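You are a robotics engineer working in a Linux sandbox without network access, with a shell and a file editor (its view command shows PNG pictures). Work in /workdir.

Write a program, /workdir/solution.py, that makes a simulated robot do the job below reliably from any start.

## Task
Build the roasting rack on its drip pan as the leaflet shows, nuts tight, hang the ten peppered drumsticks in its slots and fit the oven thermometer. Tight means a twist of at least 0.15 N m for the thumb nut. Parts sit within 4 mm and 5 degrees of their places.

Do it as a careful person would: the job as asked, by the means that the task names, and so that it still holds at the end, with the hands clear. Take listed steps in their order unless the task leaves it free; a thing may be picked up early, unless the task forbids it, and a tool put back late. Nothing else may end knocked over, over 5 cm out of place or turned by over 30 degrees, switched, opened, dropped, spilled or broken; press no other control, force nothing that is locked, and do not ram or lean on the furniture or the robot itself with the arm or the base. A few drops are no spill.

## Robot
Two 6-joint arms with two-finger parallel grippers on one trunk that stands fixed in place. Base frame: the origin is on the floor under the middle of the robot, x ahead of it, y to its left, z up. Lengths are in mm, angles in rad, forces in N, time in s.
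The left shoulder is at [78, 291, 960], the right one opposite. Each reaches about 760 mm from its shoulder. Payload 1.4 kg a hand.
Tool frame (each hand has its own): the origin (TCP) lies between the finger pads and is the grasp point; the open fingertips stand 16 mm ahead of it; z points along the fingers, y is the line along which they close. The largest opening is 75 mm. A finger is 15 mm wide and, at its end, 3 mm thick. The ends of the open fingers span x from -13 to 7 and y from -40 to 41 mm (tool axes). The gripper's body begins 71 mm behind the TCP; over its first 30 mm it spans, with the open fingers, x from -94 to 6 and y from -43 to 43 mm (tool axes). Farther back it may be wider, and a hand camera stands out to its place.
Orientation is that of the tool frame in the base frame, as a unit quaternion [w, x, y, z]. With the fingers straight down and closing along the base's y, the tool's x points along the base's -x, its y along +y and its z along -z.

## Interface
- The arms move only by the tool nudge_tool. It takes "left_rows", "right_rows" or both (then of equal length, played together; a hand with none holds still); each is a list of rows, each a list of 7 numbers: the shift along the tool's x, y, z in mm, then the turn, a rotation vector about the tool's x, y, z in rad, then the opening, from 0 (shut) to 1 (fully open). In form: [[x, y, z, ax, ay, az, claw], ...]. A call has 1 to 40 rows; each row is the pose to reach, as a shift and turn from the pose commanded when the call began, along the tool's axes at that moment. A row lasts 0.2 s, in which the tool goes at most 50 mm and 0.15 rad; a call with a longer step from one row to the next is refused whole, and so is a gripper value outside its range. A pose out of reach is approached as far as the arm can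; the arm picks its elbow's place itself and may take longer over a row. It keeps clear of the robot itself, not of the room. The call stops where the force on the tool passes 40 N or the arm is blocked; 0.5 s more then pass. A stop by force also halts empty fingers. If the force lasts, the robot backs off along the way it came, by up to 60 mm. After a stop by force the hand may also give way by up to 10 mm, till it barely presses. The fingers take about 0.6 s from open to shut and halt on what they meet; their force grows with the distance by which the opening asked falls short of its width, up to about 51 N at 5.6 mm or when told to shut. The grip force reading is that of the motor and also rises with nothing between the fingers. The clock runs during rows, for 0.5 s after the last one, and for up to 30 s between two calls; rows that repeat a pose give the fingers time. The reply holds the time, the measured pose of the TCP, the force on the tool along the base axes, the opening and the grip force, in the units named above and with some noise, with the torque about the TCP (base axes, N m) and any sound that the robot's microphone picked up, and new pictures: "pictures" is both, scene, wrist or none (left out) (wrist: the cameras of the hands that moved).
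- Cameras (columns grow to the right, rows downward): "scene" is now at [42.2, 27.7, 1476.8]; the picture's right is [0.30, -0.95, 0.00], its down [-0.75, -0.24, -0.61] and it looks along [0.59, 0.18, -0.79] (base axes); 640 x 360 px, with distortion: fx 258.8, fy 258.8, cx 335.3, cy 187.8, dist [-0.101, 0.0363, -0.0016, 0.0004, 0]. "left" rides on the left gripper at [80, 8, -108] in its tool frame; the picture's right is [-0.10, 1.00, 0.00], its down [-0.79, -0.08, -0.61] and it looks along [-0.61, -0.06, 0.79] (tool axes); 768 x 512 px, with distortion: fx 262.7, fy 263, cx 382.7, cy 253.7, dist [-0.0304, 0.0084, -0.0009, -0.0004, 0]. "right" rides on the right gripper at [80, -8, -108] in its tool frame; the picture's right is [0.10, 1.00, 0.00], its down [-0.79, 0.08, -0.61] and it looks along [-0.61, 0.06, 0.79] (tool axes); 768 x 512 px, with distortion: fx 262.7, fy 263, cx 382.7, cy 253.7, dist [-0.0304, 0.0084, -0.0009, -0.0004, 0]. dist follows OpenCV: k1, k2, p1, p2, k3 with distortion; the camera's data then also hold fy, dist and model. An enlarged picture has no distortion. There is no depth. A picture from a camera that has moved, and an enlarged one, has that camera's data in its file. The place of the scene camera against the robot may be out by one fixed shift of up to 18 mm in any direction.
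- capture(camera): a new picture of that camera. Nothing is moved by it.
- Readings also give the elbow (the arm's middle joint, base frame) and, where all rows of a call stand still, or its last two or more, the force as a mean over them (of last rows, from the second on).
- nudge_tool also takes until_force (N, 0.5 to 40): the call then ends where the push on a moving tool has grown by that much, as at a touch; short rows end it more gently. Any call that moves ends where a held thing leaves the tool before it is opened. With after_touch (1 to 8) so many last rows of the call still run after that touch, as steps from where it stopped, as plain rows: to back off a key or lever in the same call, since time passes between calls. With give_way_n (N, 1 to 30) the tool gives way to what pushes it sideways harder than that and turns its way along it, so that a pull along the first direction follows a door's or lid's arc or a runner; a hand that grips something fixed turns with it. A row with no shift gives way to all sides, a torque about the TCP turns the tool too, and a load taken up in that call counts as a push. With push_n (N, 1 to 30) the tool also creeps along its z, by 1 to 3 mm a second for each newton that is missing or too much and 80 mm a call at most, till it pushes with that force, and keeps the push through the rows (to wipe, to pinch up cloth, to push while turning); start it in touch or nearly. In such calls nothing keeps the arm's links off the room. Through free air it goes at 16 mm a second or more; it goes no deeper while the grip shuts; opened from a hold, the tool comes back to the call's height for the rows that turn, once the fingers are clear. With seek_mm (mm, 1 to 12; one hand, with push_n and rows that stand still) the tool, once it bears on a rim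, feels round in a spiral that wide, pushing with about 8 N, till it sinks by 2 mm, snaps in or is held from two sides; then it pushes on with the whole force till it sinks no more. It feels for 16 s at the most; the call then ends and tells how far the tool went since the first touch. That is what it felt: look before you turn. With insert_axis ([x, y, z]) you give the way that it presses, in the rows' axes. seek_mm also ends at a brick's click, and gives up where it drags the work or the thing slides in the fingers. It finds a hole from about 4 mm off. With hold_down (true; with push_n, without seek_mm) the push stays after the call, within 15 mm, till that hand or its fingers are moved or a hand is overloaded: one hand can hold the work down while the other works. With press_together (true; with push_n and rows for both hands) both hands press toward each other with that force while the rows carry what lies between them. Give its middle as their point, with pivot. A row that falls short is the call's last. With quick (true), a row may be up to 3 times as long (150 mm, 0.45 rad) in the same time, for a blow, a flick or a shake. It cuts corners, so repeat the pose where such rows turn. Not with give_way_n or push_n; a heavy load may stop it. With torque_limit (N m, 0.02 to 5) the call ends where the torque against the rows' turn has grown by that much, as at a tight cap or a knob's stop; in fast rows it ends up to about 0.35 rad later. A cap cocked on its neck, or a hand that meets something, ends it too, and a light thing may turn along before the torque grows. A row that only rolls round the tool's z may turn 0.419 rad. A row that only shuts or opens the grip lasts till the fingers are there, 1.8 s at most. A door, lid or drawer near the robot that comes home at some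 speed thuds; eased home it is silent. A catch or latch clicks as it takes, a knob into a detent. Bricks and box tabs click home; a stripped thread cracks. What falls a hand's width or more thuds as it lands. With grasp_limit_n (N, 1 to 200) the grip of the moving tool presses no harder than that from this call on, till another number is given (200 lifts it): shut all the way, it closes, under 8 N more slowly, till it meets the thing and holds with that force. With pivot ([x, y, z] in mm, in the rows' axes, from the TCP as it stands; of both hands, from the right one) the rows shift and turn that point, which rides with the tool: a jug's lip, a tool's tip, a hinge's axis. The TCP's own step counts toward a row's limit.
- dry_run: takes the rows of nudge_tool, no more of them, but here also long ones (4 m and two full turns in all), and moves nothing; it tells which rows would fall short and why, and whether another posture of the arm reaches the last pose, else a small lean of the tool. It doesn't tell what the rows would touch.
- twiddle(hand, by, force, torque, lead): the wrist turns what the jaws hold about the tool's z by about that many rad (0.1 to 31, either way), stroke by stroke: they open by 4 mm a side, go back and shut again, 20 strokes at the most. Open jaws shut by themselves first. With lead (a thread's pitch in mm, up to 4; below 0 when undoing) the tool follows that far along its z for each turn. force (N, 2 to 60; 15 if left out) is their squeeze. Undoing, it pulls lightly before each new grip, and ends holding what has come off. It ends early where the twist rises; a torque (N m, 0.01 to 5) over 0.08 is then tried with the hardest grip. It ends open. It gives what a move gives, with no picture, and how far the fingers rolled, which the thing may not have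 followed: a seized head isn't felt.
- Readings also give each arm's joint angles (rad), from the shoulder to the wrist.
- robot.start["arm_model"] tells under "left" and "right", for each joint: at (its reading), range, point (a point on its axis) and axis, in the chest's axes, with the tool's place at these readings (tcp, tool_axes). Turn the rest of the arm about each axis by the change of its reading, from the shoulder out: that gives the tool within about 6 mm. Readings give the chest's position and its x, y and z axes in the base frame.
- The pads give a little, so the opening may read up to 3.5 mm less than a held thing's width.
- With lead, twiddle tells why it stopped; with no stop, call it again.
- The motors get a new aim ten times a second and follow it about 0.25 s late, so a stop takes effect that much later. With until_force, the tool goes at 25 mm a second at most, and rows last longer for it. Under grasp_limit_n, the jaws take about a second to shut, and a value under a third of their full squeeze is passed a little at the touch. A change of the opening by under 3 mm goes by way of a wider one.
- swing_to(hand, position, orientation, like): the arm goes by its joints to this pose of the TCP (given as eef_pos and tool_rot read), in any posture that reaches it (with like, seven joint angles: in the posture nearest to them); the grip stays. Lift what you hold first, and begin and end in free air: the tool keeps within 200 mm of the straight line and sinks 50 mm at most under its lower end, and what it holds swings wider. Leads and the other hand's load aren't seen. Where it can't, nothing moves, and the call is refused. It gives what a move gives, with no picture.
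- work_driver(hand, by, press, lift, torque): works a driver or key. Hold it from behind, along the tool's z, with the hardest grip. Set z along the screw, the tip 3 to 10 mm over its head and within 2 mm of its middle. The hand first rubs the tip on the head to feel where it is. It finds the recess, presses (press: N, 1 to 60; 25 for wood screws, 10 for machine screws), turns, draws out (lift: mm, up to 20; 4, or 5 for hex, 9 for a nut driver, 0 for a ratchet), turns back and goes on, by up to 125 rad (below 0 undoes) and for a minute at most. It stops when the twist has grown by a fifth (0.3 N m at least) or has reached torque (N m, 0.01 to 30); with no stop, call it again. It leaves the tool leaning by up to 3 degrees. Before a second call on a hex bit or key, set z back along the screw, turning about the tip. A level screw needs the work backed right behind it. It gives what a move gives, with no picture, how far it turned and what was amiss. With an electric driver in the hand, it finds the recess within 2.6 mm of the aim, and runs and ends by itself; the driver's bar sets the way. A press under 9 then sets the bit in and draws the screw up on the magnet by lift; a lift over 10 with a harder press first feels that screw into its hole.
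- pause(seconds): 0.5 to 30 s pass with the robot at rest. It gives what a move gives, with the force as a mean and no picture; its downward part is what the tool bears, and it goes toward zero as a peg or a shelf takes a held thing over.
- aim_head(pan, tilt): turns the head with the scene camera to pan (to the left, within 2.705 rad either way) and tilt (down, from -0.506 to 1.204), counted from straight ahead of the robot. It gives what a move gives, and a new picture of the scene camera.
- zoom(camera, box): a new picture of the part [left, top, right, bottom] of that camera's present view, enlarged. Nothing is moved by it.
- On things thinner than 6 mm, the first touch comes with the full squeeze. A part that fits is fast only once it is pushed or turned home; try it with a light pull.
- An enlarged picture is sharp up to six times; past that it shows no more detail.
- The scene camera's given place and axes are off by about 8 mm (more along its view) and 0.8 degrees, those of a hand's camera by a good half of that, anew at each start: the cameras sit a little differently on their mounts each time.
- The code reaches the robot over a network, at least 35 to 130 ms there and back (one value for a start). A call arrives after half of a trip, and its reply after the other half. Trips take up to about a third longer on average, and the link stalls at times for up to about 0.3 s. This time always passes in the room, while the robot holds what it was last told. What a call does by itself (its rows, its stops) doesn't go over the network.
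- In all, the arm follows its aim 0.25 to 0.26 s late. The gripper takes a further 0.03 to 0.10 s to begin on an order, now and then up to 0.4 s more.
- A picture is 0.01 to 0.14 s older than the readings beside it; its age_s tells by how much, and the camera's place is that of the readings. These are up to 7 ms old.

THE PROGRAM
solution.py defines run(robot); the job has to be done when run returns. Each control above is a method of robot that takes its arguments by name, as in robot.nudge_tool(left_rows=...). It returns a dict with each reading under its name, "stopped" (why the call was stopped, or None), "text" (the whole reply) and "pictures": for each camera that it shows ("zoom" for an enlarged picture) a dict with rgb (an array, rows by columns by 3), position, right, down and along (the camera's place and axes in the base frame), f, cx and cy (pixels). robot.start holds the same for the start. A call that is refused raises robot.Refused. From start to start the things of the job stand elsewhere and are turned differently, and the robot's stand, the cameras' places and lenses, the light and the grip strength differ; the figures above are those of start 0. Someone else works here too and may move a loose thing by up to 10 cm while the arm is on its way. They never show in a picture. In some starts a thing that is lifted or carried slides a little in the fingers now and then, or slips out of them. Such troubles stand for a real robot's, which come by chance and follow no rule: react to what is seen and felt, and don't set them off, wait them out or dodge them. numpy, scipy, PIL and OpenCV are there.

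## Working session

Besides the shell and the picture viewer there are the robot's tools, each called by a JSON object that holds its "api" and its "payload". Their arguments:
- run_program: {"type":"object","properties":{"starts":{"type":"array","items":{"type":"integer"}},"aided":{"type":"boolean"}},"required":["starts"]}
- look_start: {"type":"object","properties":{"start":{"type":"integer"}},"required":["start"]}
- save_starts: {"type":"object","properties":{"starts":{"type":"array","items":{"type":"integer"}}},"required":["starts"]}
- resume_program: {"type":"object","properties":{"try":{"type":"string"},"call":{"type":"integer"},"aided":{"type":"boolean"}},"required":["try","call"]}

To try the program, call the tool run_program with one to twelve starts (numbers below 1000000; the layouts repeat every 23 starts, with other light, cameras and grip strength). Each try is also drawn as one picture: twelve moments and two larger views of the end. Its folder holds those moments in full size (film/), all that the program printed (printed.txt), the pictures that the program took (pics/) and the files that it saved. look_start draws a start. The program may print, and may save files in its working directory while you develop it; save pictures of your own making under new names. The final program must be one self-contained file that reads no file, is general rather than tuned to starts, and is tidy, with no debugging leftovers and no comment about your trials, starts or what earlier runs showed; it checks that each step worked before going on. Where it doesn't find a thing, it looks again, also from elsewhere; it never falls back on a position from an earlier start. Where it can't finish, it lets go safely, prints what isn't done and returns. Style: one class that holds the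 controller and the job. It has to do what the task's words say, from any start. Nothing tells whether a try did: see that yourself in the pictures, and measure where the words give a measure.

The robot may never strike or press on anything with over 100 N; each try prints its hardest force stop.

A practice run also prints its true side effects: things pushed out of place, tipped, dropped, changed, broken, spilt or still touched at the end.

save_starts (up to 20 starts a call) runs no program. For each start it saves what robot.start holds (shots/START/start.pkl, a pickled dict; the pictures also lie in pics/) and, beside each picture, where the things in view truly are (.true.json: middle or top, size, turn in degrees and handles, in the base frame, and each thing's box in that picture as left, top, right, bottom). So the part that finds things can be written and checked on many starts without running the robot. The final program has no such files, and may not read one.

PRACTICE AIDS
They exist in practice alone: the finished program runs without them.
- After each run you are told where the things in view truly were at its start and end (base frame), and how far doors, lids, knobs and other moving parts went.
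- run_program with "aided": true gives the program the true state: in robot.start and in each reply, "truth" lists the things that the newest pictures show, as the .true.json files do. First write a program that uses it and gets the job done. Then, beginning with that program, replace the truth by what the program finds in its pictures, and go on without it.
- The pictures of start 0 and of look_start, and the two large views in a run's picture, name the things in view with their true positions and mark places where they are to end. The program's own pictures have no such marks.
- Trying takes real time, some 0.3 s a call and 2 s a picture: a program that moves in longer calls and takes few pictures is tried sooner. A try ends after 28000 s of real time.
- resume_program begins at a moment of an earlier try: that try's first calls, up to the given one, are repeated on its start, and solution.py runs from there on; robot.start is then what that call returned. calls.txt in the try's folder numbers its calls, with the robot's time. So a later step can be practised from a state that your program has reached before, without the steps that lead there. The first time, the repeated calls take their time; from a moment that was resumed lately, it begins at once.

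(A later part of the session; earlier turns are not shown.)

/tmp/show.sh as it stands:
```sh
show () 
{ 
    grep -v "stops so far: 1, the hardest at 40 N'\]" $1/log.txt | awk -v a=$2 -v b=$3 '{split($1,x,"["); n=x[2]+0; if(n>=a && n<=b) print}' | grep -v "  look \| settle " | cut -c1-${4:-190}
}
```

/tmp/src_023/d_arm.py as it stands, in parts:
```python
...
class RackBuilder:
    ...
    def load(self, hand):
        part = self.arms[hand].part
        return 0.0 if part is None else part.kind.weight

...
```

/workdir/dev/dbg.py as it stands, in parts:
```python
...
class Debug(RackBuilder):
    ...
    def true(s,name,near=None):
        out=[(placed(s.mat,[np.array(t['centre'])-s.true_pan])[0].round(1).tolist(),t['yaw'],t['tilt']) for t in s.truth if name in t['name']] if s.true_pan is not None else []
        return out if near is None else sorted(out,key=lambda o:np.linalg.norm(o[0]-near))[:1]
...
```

```bash
cd /workdir; python - <<'E'
import json
d=json.load(open('shots/0/pics/000_scene.true.json')); print(d.keys()); print([ (k,v) for k,v in d.items() if k!='things'])
print(set(t['name'] for t in d['things']))
E
grep -n "def plate_outline" -A22 src/*.py | cut -c1-200; cat dev/t70.py | head -40; . /tmp/show.sh; cd runs; grep "fitted drumstick" 023_start96/log.txt | cut -c1-150 | tail -32
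```

```text
dict_keys(['time_s', 'things'])
[('time_s', 0.0)]
{'slotted plate', 'chicken drumstick', 'rack leg', 'oven thermometer'}
src/b_vis.py:46:def plate_outline(step):
src/b_vis.py-47-    """The plate's top face, with its middle at the origin."""
src/b_vis.py-48-    side = [(-158, -70)]
src/b_vis.py-49-    for x in SLOTS[::-1]:
src/b_vis.py-50-        side += [(x - 13.5, -70), (x - 9, -62), (x - 9, -34), (x + 9, -34), (x + 9, -62), (x + 13.5, -70)]
src/b_vis.py-51-    side = np.array(side + [(158, -70)])
src/b_vis.py-52-    return polygon_edges(np.vstack([side, -side]), 0, step)
src/b_vis.py-53-
src/b_vis.py-54-
src/b_vis.py-55-def camera_pose(picture):
src/b_vis.py-56-    axes = np.array([picture["right"], picture["down"], picture["along"]], float).T
src/b_vis.py-57-    return frame(picture["position"], Rotation.from_matrix(axes).as_matrix())
src/b_vis.py-58-
src/b_vis.py-59-
src/b_vis.py-60-def make_view(picture, pose, gains=1.0):
src/b_vis.py-61-    """An undistorted picture with its camera, and a soft copy with these gains on its colours."""
src/b_vis.py-62-    image, focal = np.ascontiguousarray(picture["rgb"]), picture["f"]
src/b_vis.py-63-    centre = np.array([picture["cx"], picture["cy"]]) - 0.5
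src/b_vis.py-64-    if picture.get("dist") is not None:
src/b_vis.py-65-        ideal = np.array([[focal, 0, centre[0]], [0, focal, centre[1]], [0, 0, 1]])
src/b_vis.py-66-        lens = ideal.copy()
src/b_vis.py-67-        lens[1, 1] = picture.get("fy", focal)
src/b_vis.py-68-        image = cv2.undistort(image, lens, np.array(picture["dist"], float), None, ideal)
import re,glob,numpy as np
for f in sorted(glob.glob('/workdir/runs/018_start*/log.txt')):
    L=open(f).read(); loose=re.search(r'loose (\S+)',L)[1]
    for blk in L.split('STEP ')[1:]:
        if not blk.startswith('drumstick'): continue
        goal=np.array(blk[blk.index('[')+1:blk.index(']')].split(),float)
        pk=re.findall(r'PICK (\w+) drumstick \[.*?\] (t\d+) .* (h\S+ l\S+) r\S+ -> .* t0 (h\S+ l\S+)',blk)
        tl=re.findall(r'hold .* tilt (\S+)',blk)
        tr=re.findall(r'fitted drumstick scene (\S+) .*TRUE \[\(\[(.*?)\]',blk)
        if pk and tr:
            t=np.array(tr[-1][1].split(','),float)
            print(f[23:25],loose,goal[:2],pk[-1],tl,'dx %.0f out %.1f'%(t[0]-goal[0],abs(t[1])-44.5))
[566 1225s]   fitted drumstick scene 0.25 [ 55.3  42.2 907.2] off [ 1.3 -2.3  0.2] [ 0.1 -0.1  6.3] TRUE [([54.6, 44.8, 858.0], -83.0, 0)]
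[569 1230s]   fitted drumstick left 0.42 [ 53.4  45.  908.3] off [-0.6  0.5  1.3] [-0.3  0.2  1.3] TRUE [([54.6, 44.8, 858.0], -83.0, 0)]
[593 1274s]   fitted drumstick scene 0.36 [  0.7  47.9 907.7] off [0.7 3.4 0.7] [-0.  -0.1 11. ] TRUE [([0.6, 47.9, 858.0], -91.0, 0)]
[596 1279s]   fitted drumstick left 0.43 [  0.3  47.2 907.6] off [0.3 2.7 0.6] [-0.2  0.3  2.2] TRUE [([0.6, 47.9, 858.0], -91.0, 0)]
[602 1292s]   fitted drumstick left 0.46 [  2.1  46.9 906.8] off [ 1.8 -0.3 -0.9] [ 0.6 -0.5 -4.5] TRUE [([0.6, 47.9, 858.0], -91.0, 0)]
[617 1317s]   fitted drumstick scene 0.35 [ -0.3  44.4 906.7] off [-0.3 -0.1 -0.3] [-0.1 -0.1  7.3] TRUE [([-1.4, 43.9, 858.0], -90.0, 0)]
[640 1361s]   fitted drumstick scene 0.36 [-53.9  41.9 906.6] off [ 0.1 -2.6 -0.4] [-0.  -0.1 -1.3] TRUE [([-55.3, 42.0, 858.0], -93.0, 0)]
[664 1407s]   fitted drumstick scene 0.38 [-107.2   40.   908.1] off [ 0.8 -4.5  1.1] [-0.  -0.2  7.2] TRUE [([-107.3, 41.2, 858.0], -47.0, 0)]
[667 1411s]   fitted drumstick left 0.44 [-106.3   41.9  908.2] off [ 1.7 -2.6  1.2] [  0.4  -1.  -16.6] TRUE [([-107.3, 41.2, 858.0], -47.0, 0)]
[673 1422s]   fitted drumstick left 0.41 [-107.2   42.7  908.2] off [-1.   0.9 -0. ] [ 0.1  0.  -5.6] TRUE [([-107.3, 41.2, 858.0], -47.0, 0)]
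[687 1443s]   fitted drumstick scene 0.38 [-107.    42.3  907.9] off [ 1.  -2.2  0.9] [ 0.  -0.2  4.6] TRUE [([-107.4, 43.2, 858.0], -46.0, 0)]
[711 1491s]   fitted drumstick scene 0.39 [105.6 -44.7 907.1] off [-2.4 -0.2  0.1] [ 0.1 -0.1 -0.9] TRUE [([105.1, -44.4, 858.0], 37.0, 0)]
[736 1536s]   fitted drumstick scene 0.29 [ 53.  -43.3 906.9] off [-1.   1.2 -0.1] [ 0.2 -0.1  2.1] TRUE [([52.0, -42.3, 858.0], 82.0, 0)]
[760 1578s]   fitted drumstick scene 0.32 [ -1.4 -40.  908.3] off [-1.4  4.5  1.3] [-0.2 -0.1 -0. ] TRUE [([-1.0, -41.1, 858.0], 89.0, 0)]
[763 1584s]   fitted drumstick left 0.43 [ -1.8 -40.2 908.2] off [-1.8  4.3  1.2] [ 0.  -0.2 -2.4] TRUE [([-1.0, -41.1, 858.0], 89.0, 0)]
[769 1597s]   fitted drumstick left 0.56 [  0.3 -40.2 907.4] off [ 2.1 -0.  -0.8] [  0.   -0.4 -16.2] TRUE [([-1.0, -41.1, 858.0], 89.0, 0)]
[785 1625s]   fitted drumstick scene 0.31 [ -0.5 -46.  907.7] off [-0.5 -1.5  0.7] [ 0.3 -0.1  6.1] TRUE [([-0.9, -45.1, 858.0], 89.0, 0)]
[808 1669s]   fitted drumstick scene 0.34 [-54.4 -43.3 907.9] off [-0.4  1.2  0.9] [ 0.1 -0.1  0.3] TRUE [([-55.0, -42.0, 858.0], 91.0, 0)]
[835 1716s]   fitted drumstick scene 0.32 [-106.2  -41.9  908.2] off [1.8 2.6 1.2] [-0.  0. -3.] TRUE [([-107.0, -40.8, 858.0], 38.0, 0)]
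[838 1721s]   fitted drumstick left 0.44 [-107.3  -39.7  908. ] off [0.7 4.8 1. ] [ 0.  -0.2 15.9] TRUE [([-107.0, -40.8, 858.0], 38.0, 0)]
[844 1733s]   fitted drumstick right 0.45 [-108.   -43.   908.7] off [-1.8 -1.1  0.5] [  0.7  -0.7 -11.5] TRUE [([-107.0, -40.8, 858.0], 38.0, 0)]
[858 1755s]   fitted drumstick scene 0.35 [-107.6  -42.5  907.9] off [0.4 2.  0.9] [-0.  -0.1  2. ] TRUE [([-108.0, -40.8, 858.0], 38.0, 0)]
[922 1876s]   fitted drumstick scene 0.38 [107.6  44.6 906.5] off [-0.4  0.1 -0.5] [ 0.1 -0.2  8.6] TRUE [([106.6, 45.6, 858.0], -37.0, 0)]
[925 1878s]   fitted drumstick scene 0.28 [ 54.2  44.3 908.2] off [ 0.2 -0.2  1.2] [-0.2 -0.2  5.1] TRUE [([54.6, 44.8, 858.0], -83.0, 0)]
[928 1879s]   fitted drumstick scene 0.41 [ -0.8  44.3 907.5] off [-0.8 -0.2  0.5] [-0.1 -0.1 10.8] TRUE [([-1.4, 43.9, 858.0], -91.0, 0)]
[931 1881s]   fitted drumstick scene 0.39 [-54.1  42.6 906.9] off [-0.1 -1.9 -0.1] [-0.  -0.1 11.5] TRUE [([-55.3, 42.0, 858.0], -93.0, 0)]
[934 1883s]   fitted drumstick scene 0.38 [-106.6   43.   907.8] off [ 1.4 -1.5  0.8] [ 0.1 -0.1 -1.6] TRUE [([-107.4, 44.2, 858.0], -47.0, 0)]
[937 1885s]   fitted drumstick scene 0.40 [105.7 -44.6 906.8] off [-2.3 -0.1 -0.2] [ 0.1 -0.1 -1.3] TRUE [([105.0, -43.4, 858.0], 37.0, 0)]
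[940 1887s]   fitted drumstick scene 0.32 [ 52.8 -43.5 907.3] off [-1.2  1.   0.3] [ 0.3 -0.2  7.7] TRUE [([52.0, -42.3, 858.0], 82.0, 0)]
[943 1889s]   fitted drumstick scene 0.38 [ -0.  -45.8 907.3] off [-0.  -1.3  0.3] [ 0.1 -0.2  5.2] TRUE [([-0.9, -45.1, 858.0], 89.0, 0)]
[946 1891s]   fitted drumstick scene 0.36 [-53.6 -43.3 906.6] off [ 0.4  1.2 -0.4] [ 0.1 -0.2 -0.6] TRUE [([-55.0, -42.0, 858.0], 91.0, 0)]
[949 1892s]   fitted drumstick scene 0.36 [-107.3  -42.4  907.4] off [0.7 2.1 0.4] [-0.  -0.1  2.7] TRUE [([-108.0, -40.8, 858.0], 38.0, 0)]
```

View /workdir/start0/pics/000_scene.png

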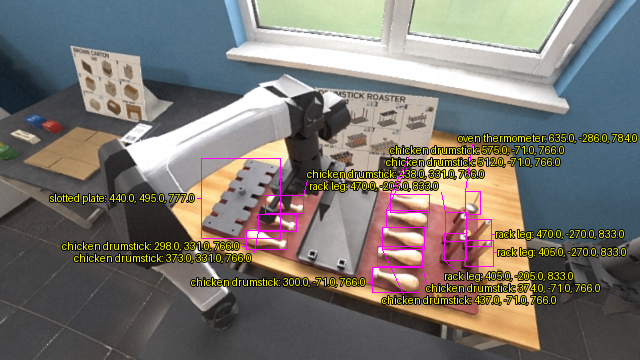

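```bash
cd /workdir/src; wc -l *.py; cat g_handle.py
```

```text
   285 a_geo.py
   196 b_vis.py
   451 c_parts.py
   292 d_arm.py
   246 e_look.py
   241 f_find.py
   446 g_handle.py
   157 h_job.py
     4 z_run.py
  2318 total

    # Handling

    def backed_off(self, tools, distance):
        """Tool poses drawn back, half along the fingers and half upward."""
        return shifted(tools, distance * unit(UP - tools[..., :3, 2]))

    def standing_off(self, hand, tool):
        """The tool pose drawn back so far that the hand is well clear of everything, if it can be."""
        tools = self.backed_off(tool, np.array([[50], [65], [80], [95]]))
        joints, gaps = self.solve(hand, tools), np.full(len(tools), -np.inf)
        reached = self.margin(hand, joints) > 0.04
        if reached.any():
            gaps[reached] = self.clearance(hand, joints[reached], self.boxes(), self.arms[hand].opening)
        return tools[np.argmax(np.minimum(gaps, 14))]

    def awkwardness(self, tools):
        """The camera has to look down on the work, and level jaws are best."""
        return 30 * np.maximum(tools[..., 2, :3] @ CAMERA_AXIS + 0.4, 0) ** 2 + 2 * np.abs(tools[..., 2, 1])

    def hold_costs(self, kind, poses, skip=(), rise=32, taking=False):
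        """For each pose of a part, and each hold of either hand: the cost of that hold, and the tool's pose."""
        holds = kind.holds
        alike = poses[:, None] @ frame(axes=spin(2, np.arange(kind.alike) * 2 * np.pi / kind.alike))
        tools = alike[:, None] @ (holds.takes if taking else holds.tools)[:, None]
        widths = np.broadcast_to(holds.widths[:, None], tools.shape[:3])
        likely = (tools[..., 2, 2] < -0.1) & (np.abs(tools[..., 2, 1]) < 0.72) & np.isfinite(holds.costs)[:, None]
        boxes, results = self.boxes(skip=skip), []
        for hand in HANDS:
            costs = np.full(tools.shape[:3], np.inf)
            for k, width in zip(*grid(np.arange(len(poses)), np.unique(holds.widths))):
                chosen = likely[k] & (widths[k] == width)
                if chosen.any():
                    some = tools[k, chosen]
                    ways = np.stack([shifted(some, 2 * (width < 5) * UP), shifted(some, rise * UP), self.backed_off(some, 50)], 1)
                    hidden = sum(~in_sight(middle_of(kind, poses[k]), placed(self.backed_off(some, back), [CAMERA_PLACE])[:, 0], boxes)
                                 for back in (50, 80))
                    strain = self.strain(hand, ways, boxes, width + JAW_ROOM, spare=0.012 if taking else 0.07)
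                    costs[k, chosen] = strain + self.awkwardness(some) + (3 if taking else 1.5) * hidden
            best = costs.argmin(2)
            results.append((costs.min(2) + holds.costs / 2, np.take_along_axis(tools, best[..., None, None, None], 2)[:, :, 0]))
        return [np.concatenate(each, 1) for each in zip(*results)]

    def slot_strain(self, hand, tools, goal, skip=()):
        ways = np.stack([shifted(tools, 7 * UP), shifted(tools, (0, 60 * np.sign(goal[1, 3]), 9)), self.backed_off(tools, 50)], 1)
        return self.strain(hand, ways, self.boxes(skip=skip), 28 + JAW_ROOM) + self.awkwardness(tools)

    def slot_costs(self, goal, skip):
        """The same for a drumstick in its slot. It swings in the fingers, so every hold leads to the hand's best pose."""
        heading, lean = grid(np.arange(0, 360, 7.5) * DEG, np.arange(0, 80, 10) * DEG)
        tools = knuckle_holds(knuckle_of(goal), heading, lean)
        costs = np.array([self.slot_strain(hand, tools, goal, skip) for hand in HANDS]) + 3 * np.abs(np.cos(heading))
        count = len(DRUMSTICK.holds.costs)
        return np.repeat(costs.min(1), count)[None], np.repeat(tools[costs.argmin(1)], count, 0)[None]

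    def straightened(self, hand, goal, tool):
        """A tool pose at a slot, turned from this one, as far as there is room, till the held drumstick hangs straight."""
        self.check_hold(hand)
        righting, shares = np.cross((tool @ self.arms[hand].hold)[:3, 2], UP), np.linspace(0, 1, 9)
        tools = np.array([self.carrying(hand, goal, nudged(tool, np.r_[0, 0, 0, share * righting])) for share in shares])
        return tools[np.argmin(self.slot_strain(hand, tools, goal) + (righting @ righting) * ((1 - shares) / 0.035) ** 2)]

    def stops(self, kind, goal):
        """Poses in which a part can be set down, away from a goal."""
        if kind is LEG:
            return np.array([socket for socket in SOCKETS if np.linalg.norm(socket - goal) > 10
                             and not self.occupant(LEG, socket) and not self.occupant(LEG, socket, fitted=False)])
        if kind not in (NUT, THERMOMETER):
            return ()
        spots = np.vstack([self.ground((-120, -520), (121, -519), 30), self.ground((-120, -390), (121, 391), 30)])
        spots = spots[spots[:, 2] < PAN_FLOOR]
        spots = spots[distances(spots + 12 * UP, self.boxes(skip=("ground", "robot"))) > (40 if kind is NUT else 70)]
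        for spot, gap in [(goal[:3, 3], 170)] + [(spot, 55) for _, spot in self.vain_spots]:
            spots = spots[np.linalg.norm(spots - spot, axis=1) > gap]
        chosen = []
        for hand, out in zip(*grid(HANDS, (260, 360, 460))) if len(spots) else ():
            reach = np.linalg.norm(spots[:, :2] - self.shoulder(hand)[:2, 3], axis=1)
            chosen.append(np.argmin(np.abs(reach - out) + 0.15 * np.abs(spots[:, 1]) + 500 * (spots[:, 1] * MIRROR[hand] > 0)))
        poses = [posed(kind, spot + height * UP, spin(2, heading * DEG) @ spin(1, tilt * DEG))
                 for spot in spots[sorted(set(chosen))] for tilt, height, headings in kind.rests[:3]
                 for heading in range(0, 360, 30 if tilt % 180 else 360)]
        return np.array(poses + [frame((x, 0, PLATE_TOP)) for x in (-100, -55, 55) if kind is NUT and self.plate_boxes()])

    def next_move(self, kind, goal):
        """The first move that takes a part to a goal.

        Where no one hold serves well all the way, the part is set down at stops and taken anew."""
        astray = self.occupant(kind, goal, fitted=False)
        parts, skip = ([astray], (astray,)) if astray else (self.known(kind), ())
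        if not parts:
            raise Trouble("no %s is in sight" % kind.name)
        taking, tools = map(np.concatenate, zip(*(self.hold_costs(kind, part.pose[None], (part,), taking=True) for part in parts)))
        if kind is DRUMSTICK:
            (onward,), (ends,) = self.slot_costs(goal, skip)
            taking += [[20.0 * (part.pose[1, 3] * goal[1, 3] < 0)] for part in parts]
            if astray:
                taking, tools = self.slot_costs(shifted(astray.pose, 3 * UP), skip)
        else:
            (onward,), (ends,) = self.hold_costs(kind, goal[None], skip, kind.depth + 14)
        places, final = np.repeat(goal[None], len(onward), 0), ~np.tile(kind.holds.aslant & (kind is DRUMSTICK and not astray), 2)
        stops = self.stops(kind, goal)
        if len(stops) and taking.min() + onward.min() + 2 * REGRASP_COST < (taking + onward).min():
            costs, halts = self.hold_costs(kind, stops, rise=45 if kind is LEG else 32)
            # A part that is set down a step or two off its resting tilt settles by itself.
            runs, offsets = np.arange(len(onward)).reshape(-1, 36), np.array([0] if kind is LEG else [0, 1, -1, 2, -2])
            steps, askew = np.array([np.roll(runs, offset, 1).ravel() for offset in offsets]), 3 * offsets[:, None] ** 2
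            for _ in range(3):
                setting = costs[:, steps] + askew + (costs + onward).min(1)[:, None, None] + REGRASP_COST
                stop, step = np.divmod(setting.reshape(-1, len(onward)).argmin(0), len(offsets))
                better = np.flatnonzero(setting.min((0, 1)) < onward)
                onward[better], places[better], final[better] = setting.min((0, 1))[better], stops[stop[better]], False
                ends[better] = halts[stop[better], steps[step[better], better]]
        which, best = divmod(np.argmin(taking + onward), len(onward))
        if taking[which, best] + onward[best] == np.inf:
            return self.clearing_move(parts)
        return planned(parts[which], best, tools[which, best], ends[best], places[best], final[best])

    def move_aside(self, part, place):
        """A move that takes a small loose part away from a place, if there is one."""
        stops = self.stops(part.kind, place)
        if len(stops):
            (taking,), (tools,) = self.hold_costs(part.kind, part.pose[None], (part,), taking=True)
            costs, halts = self.hold_costs(part.kind, stops)
            stop, best = divmod(np.argmin(costs + taking), len(taking))
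            if costs[stop, best] + taking[best] < np.inf:
                return planned(part, best, tools[best], halts[stop, best], stops[stop], False)
        return None

    def clearing_move(self, blocked):
        """A move that takes a small loose part out of the way of one of these parts."""
        for part in blocked:
            for other in self.known(THERMOMETER) + self.known(NUT):
                near = other is not part and np.linalg.norm(middle_of(other.kind, other.pose) - part.pose[:3, 3]) < 140
                move = near and self.move_aside(other, part.pose)
                if move:
                    return move
        for part in blocked:
            self.give_up(part)
        raise Trouble("no %s is within reach" % blocked[0].kind.name)

    def lift_way(self, move, pose):
        """Tool poses that lift a part off its pose. A drumstick is drawn up over its thick end till it hangs,
        with the hand leaning a little less than it will at the slot."""
        hand, kind, tool = move.hand, move.part.kind, self.tool(move.hand)
        if kind is not DRUMSTICK or pose[2, 2] > 0.7:
            return self.reachable(hand, shifted(tool, np.linspace(0, kind.lift, kind.lift // 8 + 2)[:, None] * UP))
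        knuckle = knuckle_of(pose)
        inward, outward = unit((self.shoulder(hand)[:3, 3] - knuckle) * [1, 1, 0]), unit(pose[:3, 2] * [-1, -1, 0])
        pull, aside, lean = grid((0, 30, 60, 90), np.arange(-30, 31, 15) * DEG, np.arange(-10, 60, 10) * DEG)
        ends = knuckle_holds(knuckle + 75 * outward + 162 * UP + pull[:, None] * inward, heading_of(tool) + aside, lean)
        changes = np.array([difference(end, tool) for end in ends])
        ways = np.array([[nudged(tool, change * share ** np.array([1.6, 1.6, 1, 1, 1, 1])) for share in np.linspace(0, 1, 17)]
                         for change in changes])
        costs = self.strain(hand, ways[:, 4::2], self.boxes(), 28, least=0.5)
        costs += pull / 40 + 2 * np.abs(aside) + 4 * np.abs(lean + 0.12 - lean_of(move.end))
        if costs.min() == np.inf:
            raise Trouble("there is no room to lift a drumstick")
        return ways[costs.argmin()]

    def pick_up(self, move):
        """Takes a part as planned; False if it turns out to lie elsewhere."""
        hand, part, kind = move.hand, move.part, move.part.kind
        arm, before = self.arms[hand], part.pose
        self.park(but=hand)
        arm.opening = move.width + JAW_ROOM
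        self.travel(hand, self.standing_off(hand, move.tool))
        if not self.close_look(hand, part):
            return False
        grip = frame(move.height * UP)
        shift, (old, new) = (part.pose @ grip - before @ grip)[:3, 3], (before[:3, 2], part.pose[:3, 2])
        if np.linalg.norm(shift) > 10 or old @ new < np.cos(9 * DEG):
            return False
        yaw = np.cross(old, new)[2] if abs(old[2]) < 0.9 else difference(part.pose, before)[5] * (kind.alike < 8)
        tool = nudged(move.tool, np.r_[shift * [1, 1, 1 if kind is NUT else 0.5], 0, 0, yaw])
        self.slide(hand, self.backed_off(tool, 8), step=12)
        self.settle(hand, tool, 1.5)
        if move.width < 5 and (part.pose @ grip)[2, 3] < MAT_TOP + 10:
            # For a thin part that lies this low, the fingers go right down to the ground, half shut.
            self.set_jaws(hand, move.width + 7)
            self.slide(hand, shifted(tool, -4 * UP), step=2, learn=0)
        width = self.set_jaws(hand, 0, kind.squeeze)
        if not -4.5 < width - move.width < 3 or width < 0.4:
            self.forget([part] if width < 0.3 * move.width else [])
            raise Trouble("the fingers shut to %.1f mm on a %s" % (width, kind.name))
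        # The pads centre the part and square it up.
        hold = inverse(self.tool(hand)) @ part.pose @ grip
        hold[1, 3] = 0
        squared = hold[1, :3] * (np.abs(hold[1, :3]) > 0.7 if kind is LEG or abs(hold[1, 2]) > 0.7 else [1, 1, 0])
        arm.hold = nudged(hold, np.r_[0, 0, 0, np.cross(hold[:3, :3] @ squared, [0, 1, 0])]) @ inverse(grip)
        arm.source, part.pose = part.pose, None
        try:
            arm.lifted = self.lift_way(move, arm.source)
        except Trouble:
            part.pose = arm.source
            raise
        arm.part, arm.grip_width = part, width
        self.follow(hand, self.solve(hand, arm.lifted))
        self.check_grip(hand)
        return True

    def check_grip(self, hand):
        arm = self.arms[hand]
        if arm.width < 0.6 * arm.grip_width:
            kind = arm.part.kind
            self.forget([arm.part])
            arm.part, self.obstacles["fallen back"] = None, part_boxes(kind, arm.source)
            raise Trouble("a %s slipped out of the fingers" % kind.name)

    def carrying(self, hand, place, tool):
        """The tool pose, near this one, that puts the held part at a place."""
        arm = self.arms[hand]
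        if arm.part.kind is DRUMSTICK:
            return shifted(tool, knuckle_of(place) - knuckle_of(tool @ arm.hold))
        sector = 2 * np.pi / arm.part.kind.alike
        about = (inverse(place) @ tool @ arm.hold)[:2, :2]
        about = np.arctan2(about[1, 0] - about[0, 1], about[0, 0] + about[1, 1])
        about = about if sector < 0.5 else np.round(about / sector) * sector
        return place @ frame(axes=spin(2, about)) @ inverse(arm.hold)

    def let_go(self, hand, pose, fitted=False):
        """Opens the fingers, with the arm's push taken off first, and draws the hand back. Returns the part."""
        arm = self.arms[hand]
        self.slide(hand, self.tool(hand), learn=0)
        part, arm.part = arm.part, None
        part.pose, part.fitted = pose, fitted
        self.draw_back(hand)
        return part

    def draw_back(self, hand):
        arm = self.arms[hand]
        if arm.opening == 0:
            self.set_jaws(hand, arm.width + JAW_ROOM, 200)
        tool = self.tool(hand)
        length = np.linalg.norm(self.standing_off(hand, tool) - tool)
        way = self.backed_off(tool, np.r_[0, 4, np.arange(14, length, 14), length][:, None])
        self.follow(hand, self.solve(hand, self.reachable(hand, way)))

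    def set_down(self, hand, tool, place):
        self.travel(hand, shifted(tool, 25 * UP))
        self.check_grip(hand)
        self.look(hand)
        self.slide(hand, shifted(tool, -3 * UP), step=4, learn=0)
        self.let_go(hand, place)

    def hovering(self, hand, place, tool, variety):
        """A tool pose from which the held part and its place show side by side."""
        kind, tool = self.arms[hand].part.kind, self.carrying(hand, place, tool)
        inward, across = -unit(place[:3, 3] * [1, 1, 0]), unit(tool[:3, 1] * [1, 1, 0])
        aside = np.copysign(26, across @ inward) * across + 20 * (inward - across * (across @ inward))
        share, gap = grid((0, 0.5, 1) if kind is LEG else (0,), np.linspace(8, kind.hover, 6))
        tools = shifted(tool, share[:, None] * aside + (kind.depth + gap[:, None]) * UP)
        joints = self.solve(hand, tools)
        free = self.margin(hand, joints) > 0.03
        free[free] = self.clearance(hand, joints[free], self.boxes(), self.arms[hand].width) > 3
        return tools[np.argmax(free * (gap + 30 * share + variety * self.random.random(len(gap))))]

    def sink(self, hand, tool, depth):
        """From just over the mouth, lowers the held part as long as it gives way. If it is stopped early, it is lifted out again."""
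        arm = self.arms[hand]
        place = tool @ arm.hold
        levels = [depth + 4, *np.linspace(depth - 7, -6, int(depth / 22) + 2)]
        for start, end, step, lag in zip(levels, levels[1:], (2.5, 5, 5, 5, 5), (3.6, 9, 9, 9, 9)):
            self.plumb(hand, tool, start, end, step)
            self.check_grip(hand)
            height = (self.held(hand) - place)[2, 3]
            if height > end + lag:
                break
        sunk = height < min(depth / 2, 13)
        if sunk and arm.part.kind is NUT:
            self.check_hold(hand)
            *aside, height = (self.held(hand) - place)[:3, 3]
            sunk = height < 0.6 * depth and np.hypot(*aside) < 3.2
        if not sunk:
            self.plumb(hand, tool, end, depth + 7, 7)
        return sunk

    def mate(self, hand, place, tool):
        """Lowers the held part into or over its place; where it is stopped at the mouth, it is lifted and tried elsewhere."""
        arm, depth, misses = self.arms[hand], self.arms[hand].part.kind.depth, []
        for attempt in range(arm.part.kind.tries):
            self.travel(hand, self.hovering(hand, place, tool, 20 * attempt))
            tip = arm.hold[:3, 3]
            view = self.check_hold(hand)
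            misses = misses if np.linalg.norm(arm.hold[:3, 3] - tip) < 2 else []
            seat = self.sight_mouth(hand, view, place)
            self.glide(hand, shifted(self.carrying(hand, seat, tool), (depth + 9) * UP))
            for _ in range(4):
                guess = best_guess(self.random, seat[:3, 3] - view.pose[:3, 3], np.zeros((1, 3)), misses)
                tool = self.carrying(hand, nudged(seat, guess), tool)
                self.settle(hand, shifted(tool, (depth + 4) * UP), 0.6, [arm.hold[:3, 3]], height=0.25)
                misses.append([(self.held(hand) - seat)[:2, 3]])
                if self.sink(hand, tool, depth):
                    return
        raise Trouble("a %s does not go into its place" % arm.part.kind.name)

    def bring(self, kind, goal):
        """Picks up a part with a hold that serves at the goal; returns the hand and the tool's pose there."""
        for _ in range(10):
            move = self.next_move(kind, goal)
            if not self.pick_up(move):
                continue
            if move.final:
                return move.hand, move.end
            if move.part.kind is LEG:
                self.mate(move.hand, move.place, move.end)
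                self.let_go(move.hand, move.place)
            elif move.part.kind is DRUMSTICK:
                self.lay_nearer(move.hand)
            else:
                self.set_down(move.hand, move.end, move.place)
        raise Trouble("a %s cannot be got into a hold that serves" % kind.name)

    def put_back(self, hand):
        """Returns the held part to where it was taken from."""
        arm = self.arms[hand]
        self.check_grip(hand)
        if arm.part.kind is LEG and arm.source[2, 2] > 0.9:
            self.mate(hand, arm.source, arm.lifted[0])
        else:
            self.glide(hand, arm.lifted[-1])
            self.follow(hand, self.solve(hand, arm.lifted[::-1]), learn=0)
        self.let_go(hand, arm.source)

    def lay_nearer(self, hand):
        """Lays a drumstick that the jaws could only take aslant beside the pan, where they can take it square."""
        arm, side = self.arms[hand], -MIRROR[hand]
        x, y = grid(np.arange(-130, 71, 20), (146, 175, 205))
        yaw = -side * np.pi / 2 - np.arctan2(arm.source[1, 2], arm.source[0, 2])
        motions = frame(np.c_[x, side * y, np.full(len(x), MAT_TOP + 14)], spin(2, yaw)) @ frame(-knuckle_of(arm.source))
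        costs = self.strain(hand, motions[:, None] @ arm.lifted[::4], self.boxes(), 28 + JAW_ROOM, least=0.5) + np.hypot(x + 20, y - 146) / 60
        balls = part_balls(DRUMSTICK, arm.source)
        costs[(distances(placed(motions, balls[:, :3]), self.boxes(skip=("ground",))) - balls[:, 3]).min(1) < 12] = np.inf
        if costs.min() == np.inf:
            raise Trouble("there is no room to lay a drumstick down")
        arm.source, arm.lifted = motions[costs.argmin()] @ arm.source, motions[costs.argmin()] @ arm.lifted
        self.put_back(hand)

    def recover(self):
        """Gets both hands empty and clear of the work."""
        for hand, arm in self.arms.items():
            arm.spurned.append(arm.aim)
            for _ in range(2):
                with suppress(*self.troubles):
                    if arm.part is not None:
                        self.put_back(hand)
            if arm.part is not None:
                self.forget([arm.part])
                arm.part = None
            with suppress(*self.troubles):
                if arm.opening == 0 or self.clearance(hand, self.joints(hand), self.boxes(), arm.width) < 10:
                    self.draw_back(hand)
        with suppress(*self.troubles):
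            self.park()
            if "pan" in self.obstacles and "unexplored" not in self.obstacles:
                self.survey(RACK)
        self.obstacles.pop("fallen back", None)

    # Screwing

    def stroke_plan(self, nut, seat):
        """The hand, its lean and the two headings of the longest clockwise stroke round a nut on its stud."""
        plans = []
        for hand, lean in zip(*grid(HANDS, np.arange(0, 70, 10) * DEG)):
            way = seat[:3, 3] - self.shoulder(hand)[:3, 3]
            headings = np.arctan2(way[1], way[0]) + np.arange(93, -94, -3) * DEG
            ways = shifted(nut_holds(seat, headings, lean)[:, None], np.array([[4], [12]]) * UP)
            free = np.isfinite(self.strain(hand, ways, self.boxes(skip=(nut,)), NUT_OPENING, least=3))
            free &= self.margin(hand, self.solve(hand, ways)).min(1) > 0.12
            plans += [Record(hand=str(hand), seat=seat, drift=np.zeros(3), lean=lean, step=0.24 if lean else 0.4,
                             first=headings[start], last=headings[end - 1])
                      for start, end in np.flatnonzero(np.diff(np.r_[0, free, 0])).reshape(-1, 2) if end > start + 5]
        if not plans:
            raise Trouble("no hand can turn a nut")
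        return max(plans, key=lambda plan: plan.first - plan.last - 0.8 * plan.lean)

    def go_round(self, plan, start, end, step, **options):
        """Swings the tool round a nut from one heading to another."""
        headings = start + (end - start) * eased(int(abs(end - start) / step) + 1)
        self.follow(plan.hand, self.solve(plan.hand, nut_holds(shifted(plan.seat, plan.drift), headings, plan.lean)), **options)

    def follow_nut(self, plan, nut, angle):
        """After a stroke by this angle: counts it, and takes the middle of the strokes toward where the nut has drawn the hand."""
        if not 18 < self.arms[plan.hand].width < 28:
            raise Trouble("the fingers miss a nut")
        nut.pose = shifted(nut.pose, (0.08 - angle) / (2 * np.pi) * THREAD_PITCH * UP)
        drawn = placed(self.tool(plan.hand), [(-2, 0, 9)])[0] - plan.seat[:3, 3]
        plan.drift = np.clip(plan.drift + 0.4 * (drawn - plan.drift) * [1, 1, 0], -4, 4)

    def swing_back(self, plan):
        here = plan.first + (heading_of(self.tool(plan.hand)) - plan.first + 1.5 * np.pi) % (2 * np.pi) - 1.5 * np.pi
        self.go_round(plan, here, plan.first, plan.step, quick=True, opening=NUT_OPENING, grasp_limit_n=200)

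    def run_down(self, plan, nut):
        """Turns a nut down till it is nearly seated, in quick strokes with a grip that would slip on a seated one."""
        while True:
            angle = min(plan.first - plan.last, (nut.pose[2, 3] - PLATE_TOP - LAST_THREAD) / THREAD_PITCH * 2 * np.pi)
            if angle < 0.25:
                return
            try:
                self.go_round(plan, plan.first, plan.first - angle, plan.step, learn=0, quick=True, opening=0, grasp_limit_n=RUNNING_SQUEEZE)
            except Trouble:
                return self.swing_back(plan)
            self.follow_nut(plan, nut, angle)
            self.swing_back(plan)

    def test_stroke(self, plan, nut, idle=None):
        """A slow stroke, which gives the twist read at each of its steps.

        Without the twists of an idle stroke it is idle itself; with them it grips, and ends once the nut resists."""
        hand, twists = plan.hand, []
        headings = np.linspace(plan.first, max(plan.last, plan.first - 1.3), 4)
        self.settle(hand, nut_holds(shifted(plan.seat, plan.drift), plan.first, plan.lean), 1.5, tries=2)
        if idle is not None:
            self.set_jaws(hand, 0, TESTING_SQUEEZE)
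        for k, (start, end) in enumerate(zip(headings, headings[1:])):
            self.go_round(plan, start, end, 0.13, learn=0)
            twists.append(self.arms[hand].torque[2])
            if idle is not None and twists[k] > idle[k] + TIGHT_TWIST:
                break
        if idle is not None:
            self.follow_nut(plan, nut, plan.first - end)
        self.swing_back(plan)
        return np.array(twists)

    def tighten(self, nut, seat):
        """Runs a nut down its stud, and turns it on until, twice in a row, it resists a twist well over the one asked for."""
        plan = self.stroke_plan(nut, seat)
        hand, start = plan.hand, nut_holds(seat, plan.first, plan.lean)
        self.park(but=hand)
        self.arms[hand].opening = NUT_OPENING
        self.travel(hand, self.backed_off(start, 32))
        self.look(hand)
        self.slide(hand, shifted(start, 6 * UP), step=8)
        idle, resisted = self.test_stroke(plan, nut), 0
        while resisted < 2 and nut.pose[2, 3] > PLATE_TOP - 2 * THREAD_PITCH:
            if not resisted:
                self.run_down(plan, nut)
            twists = self.test_stroke(plan, nut, idle)
            resisted = resisted + 1 if twists[-1] > idle[len(twists) - 1] + TIGHT_TWIST else 0
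        nut.pose, nut.tight = seat, resisted == 2
        self.draw_back(hand)
        height = self.confirm(nut, seat).pose[2, 3] - PLATE_TOP
        if height > 3 or not nut.tight:
            # A nut that is still high and turns freely has not caught the thread, and is put on anew.
            nut.pose, nut.fitted, nut.tight = shifted(seat, height * UP), nut.tight or height < 4.5, False
            raise Trouble("a nut does not come tight")
```

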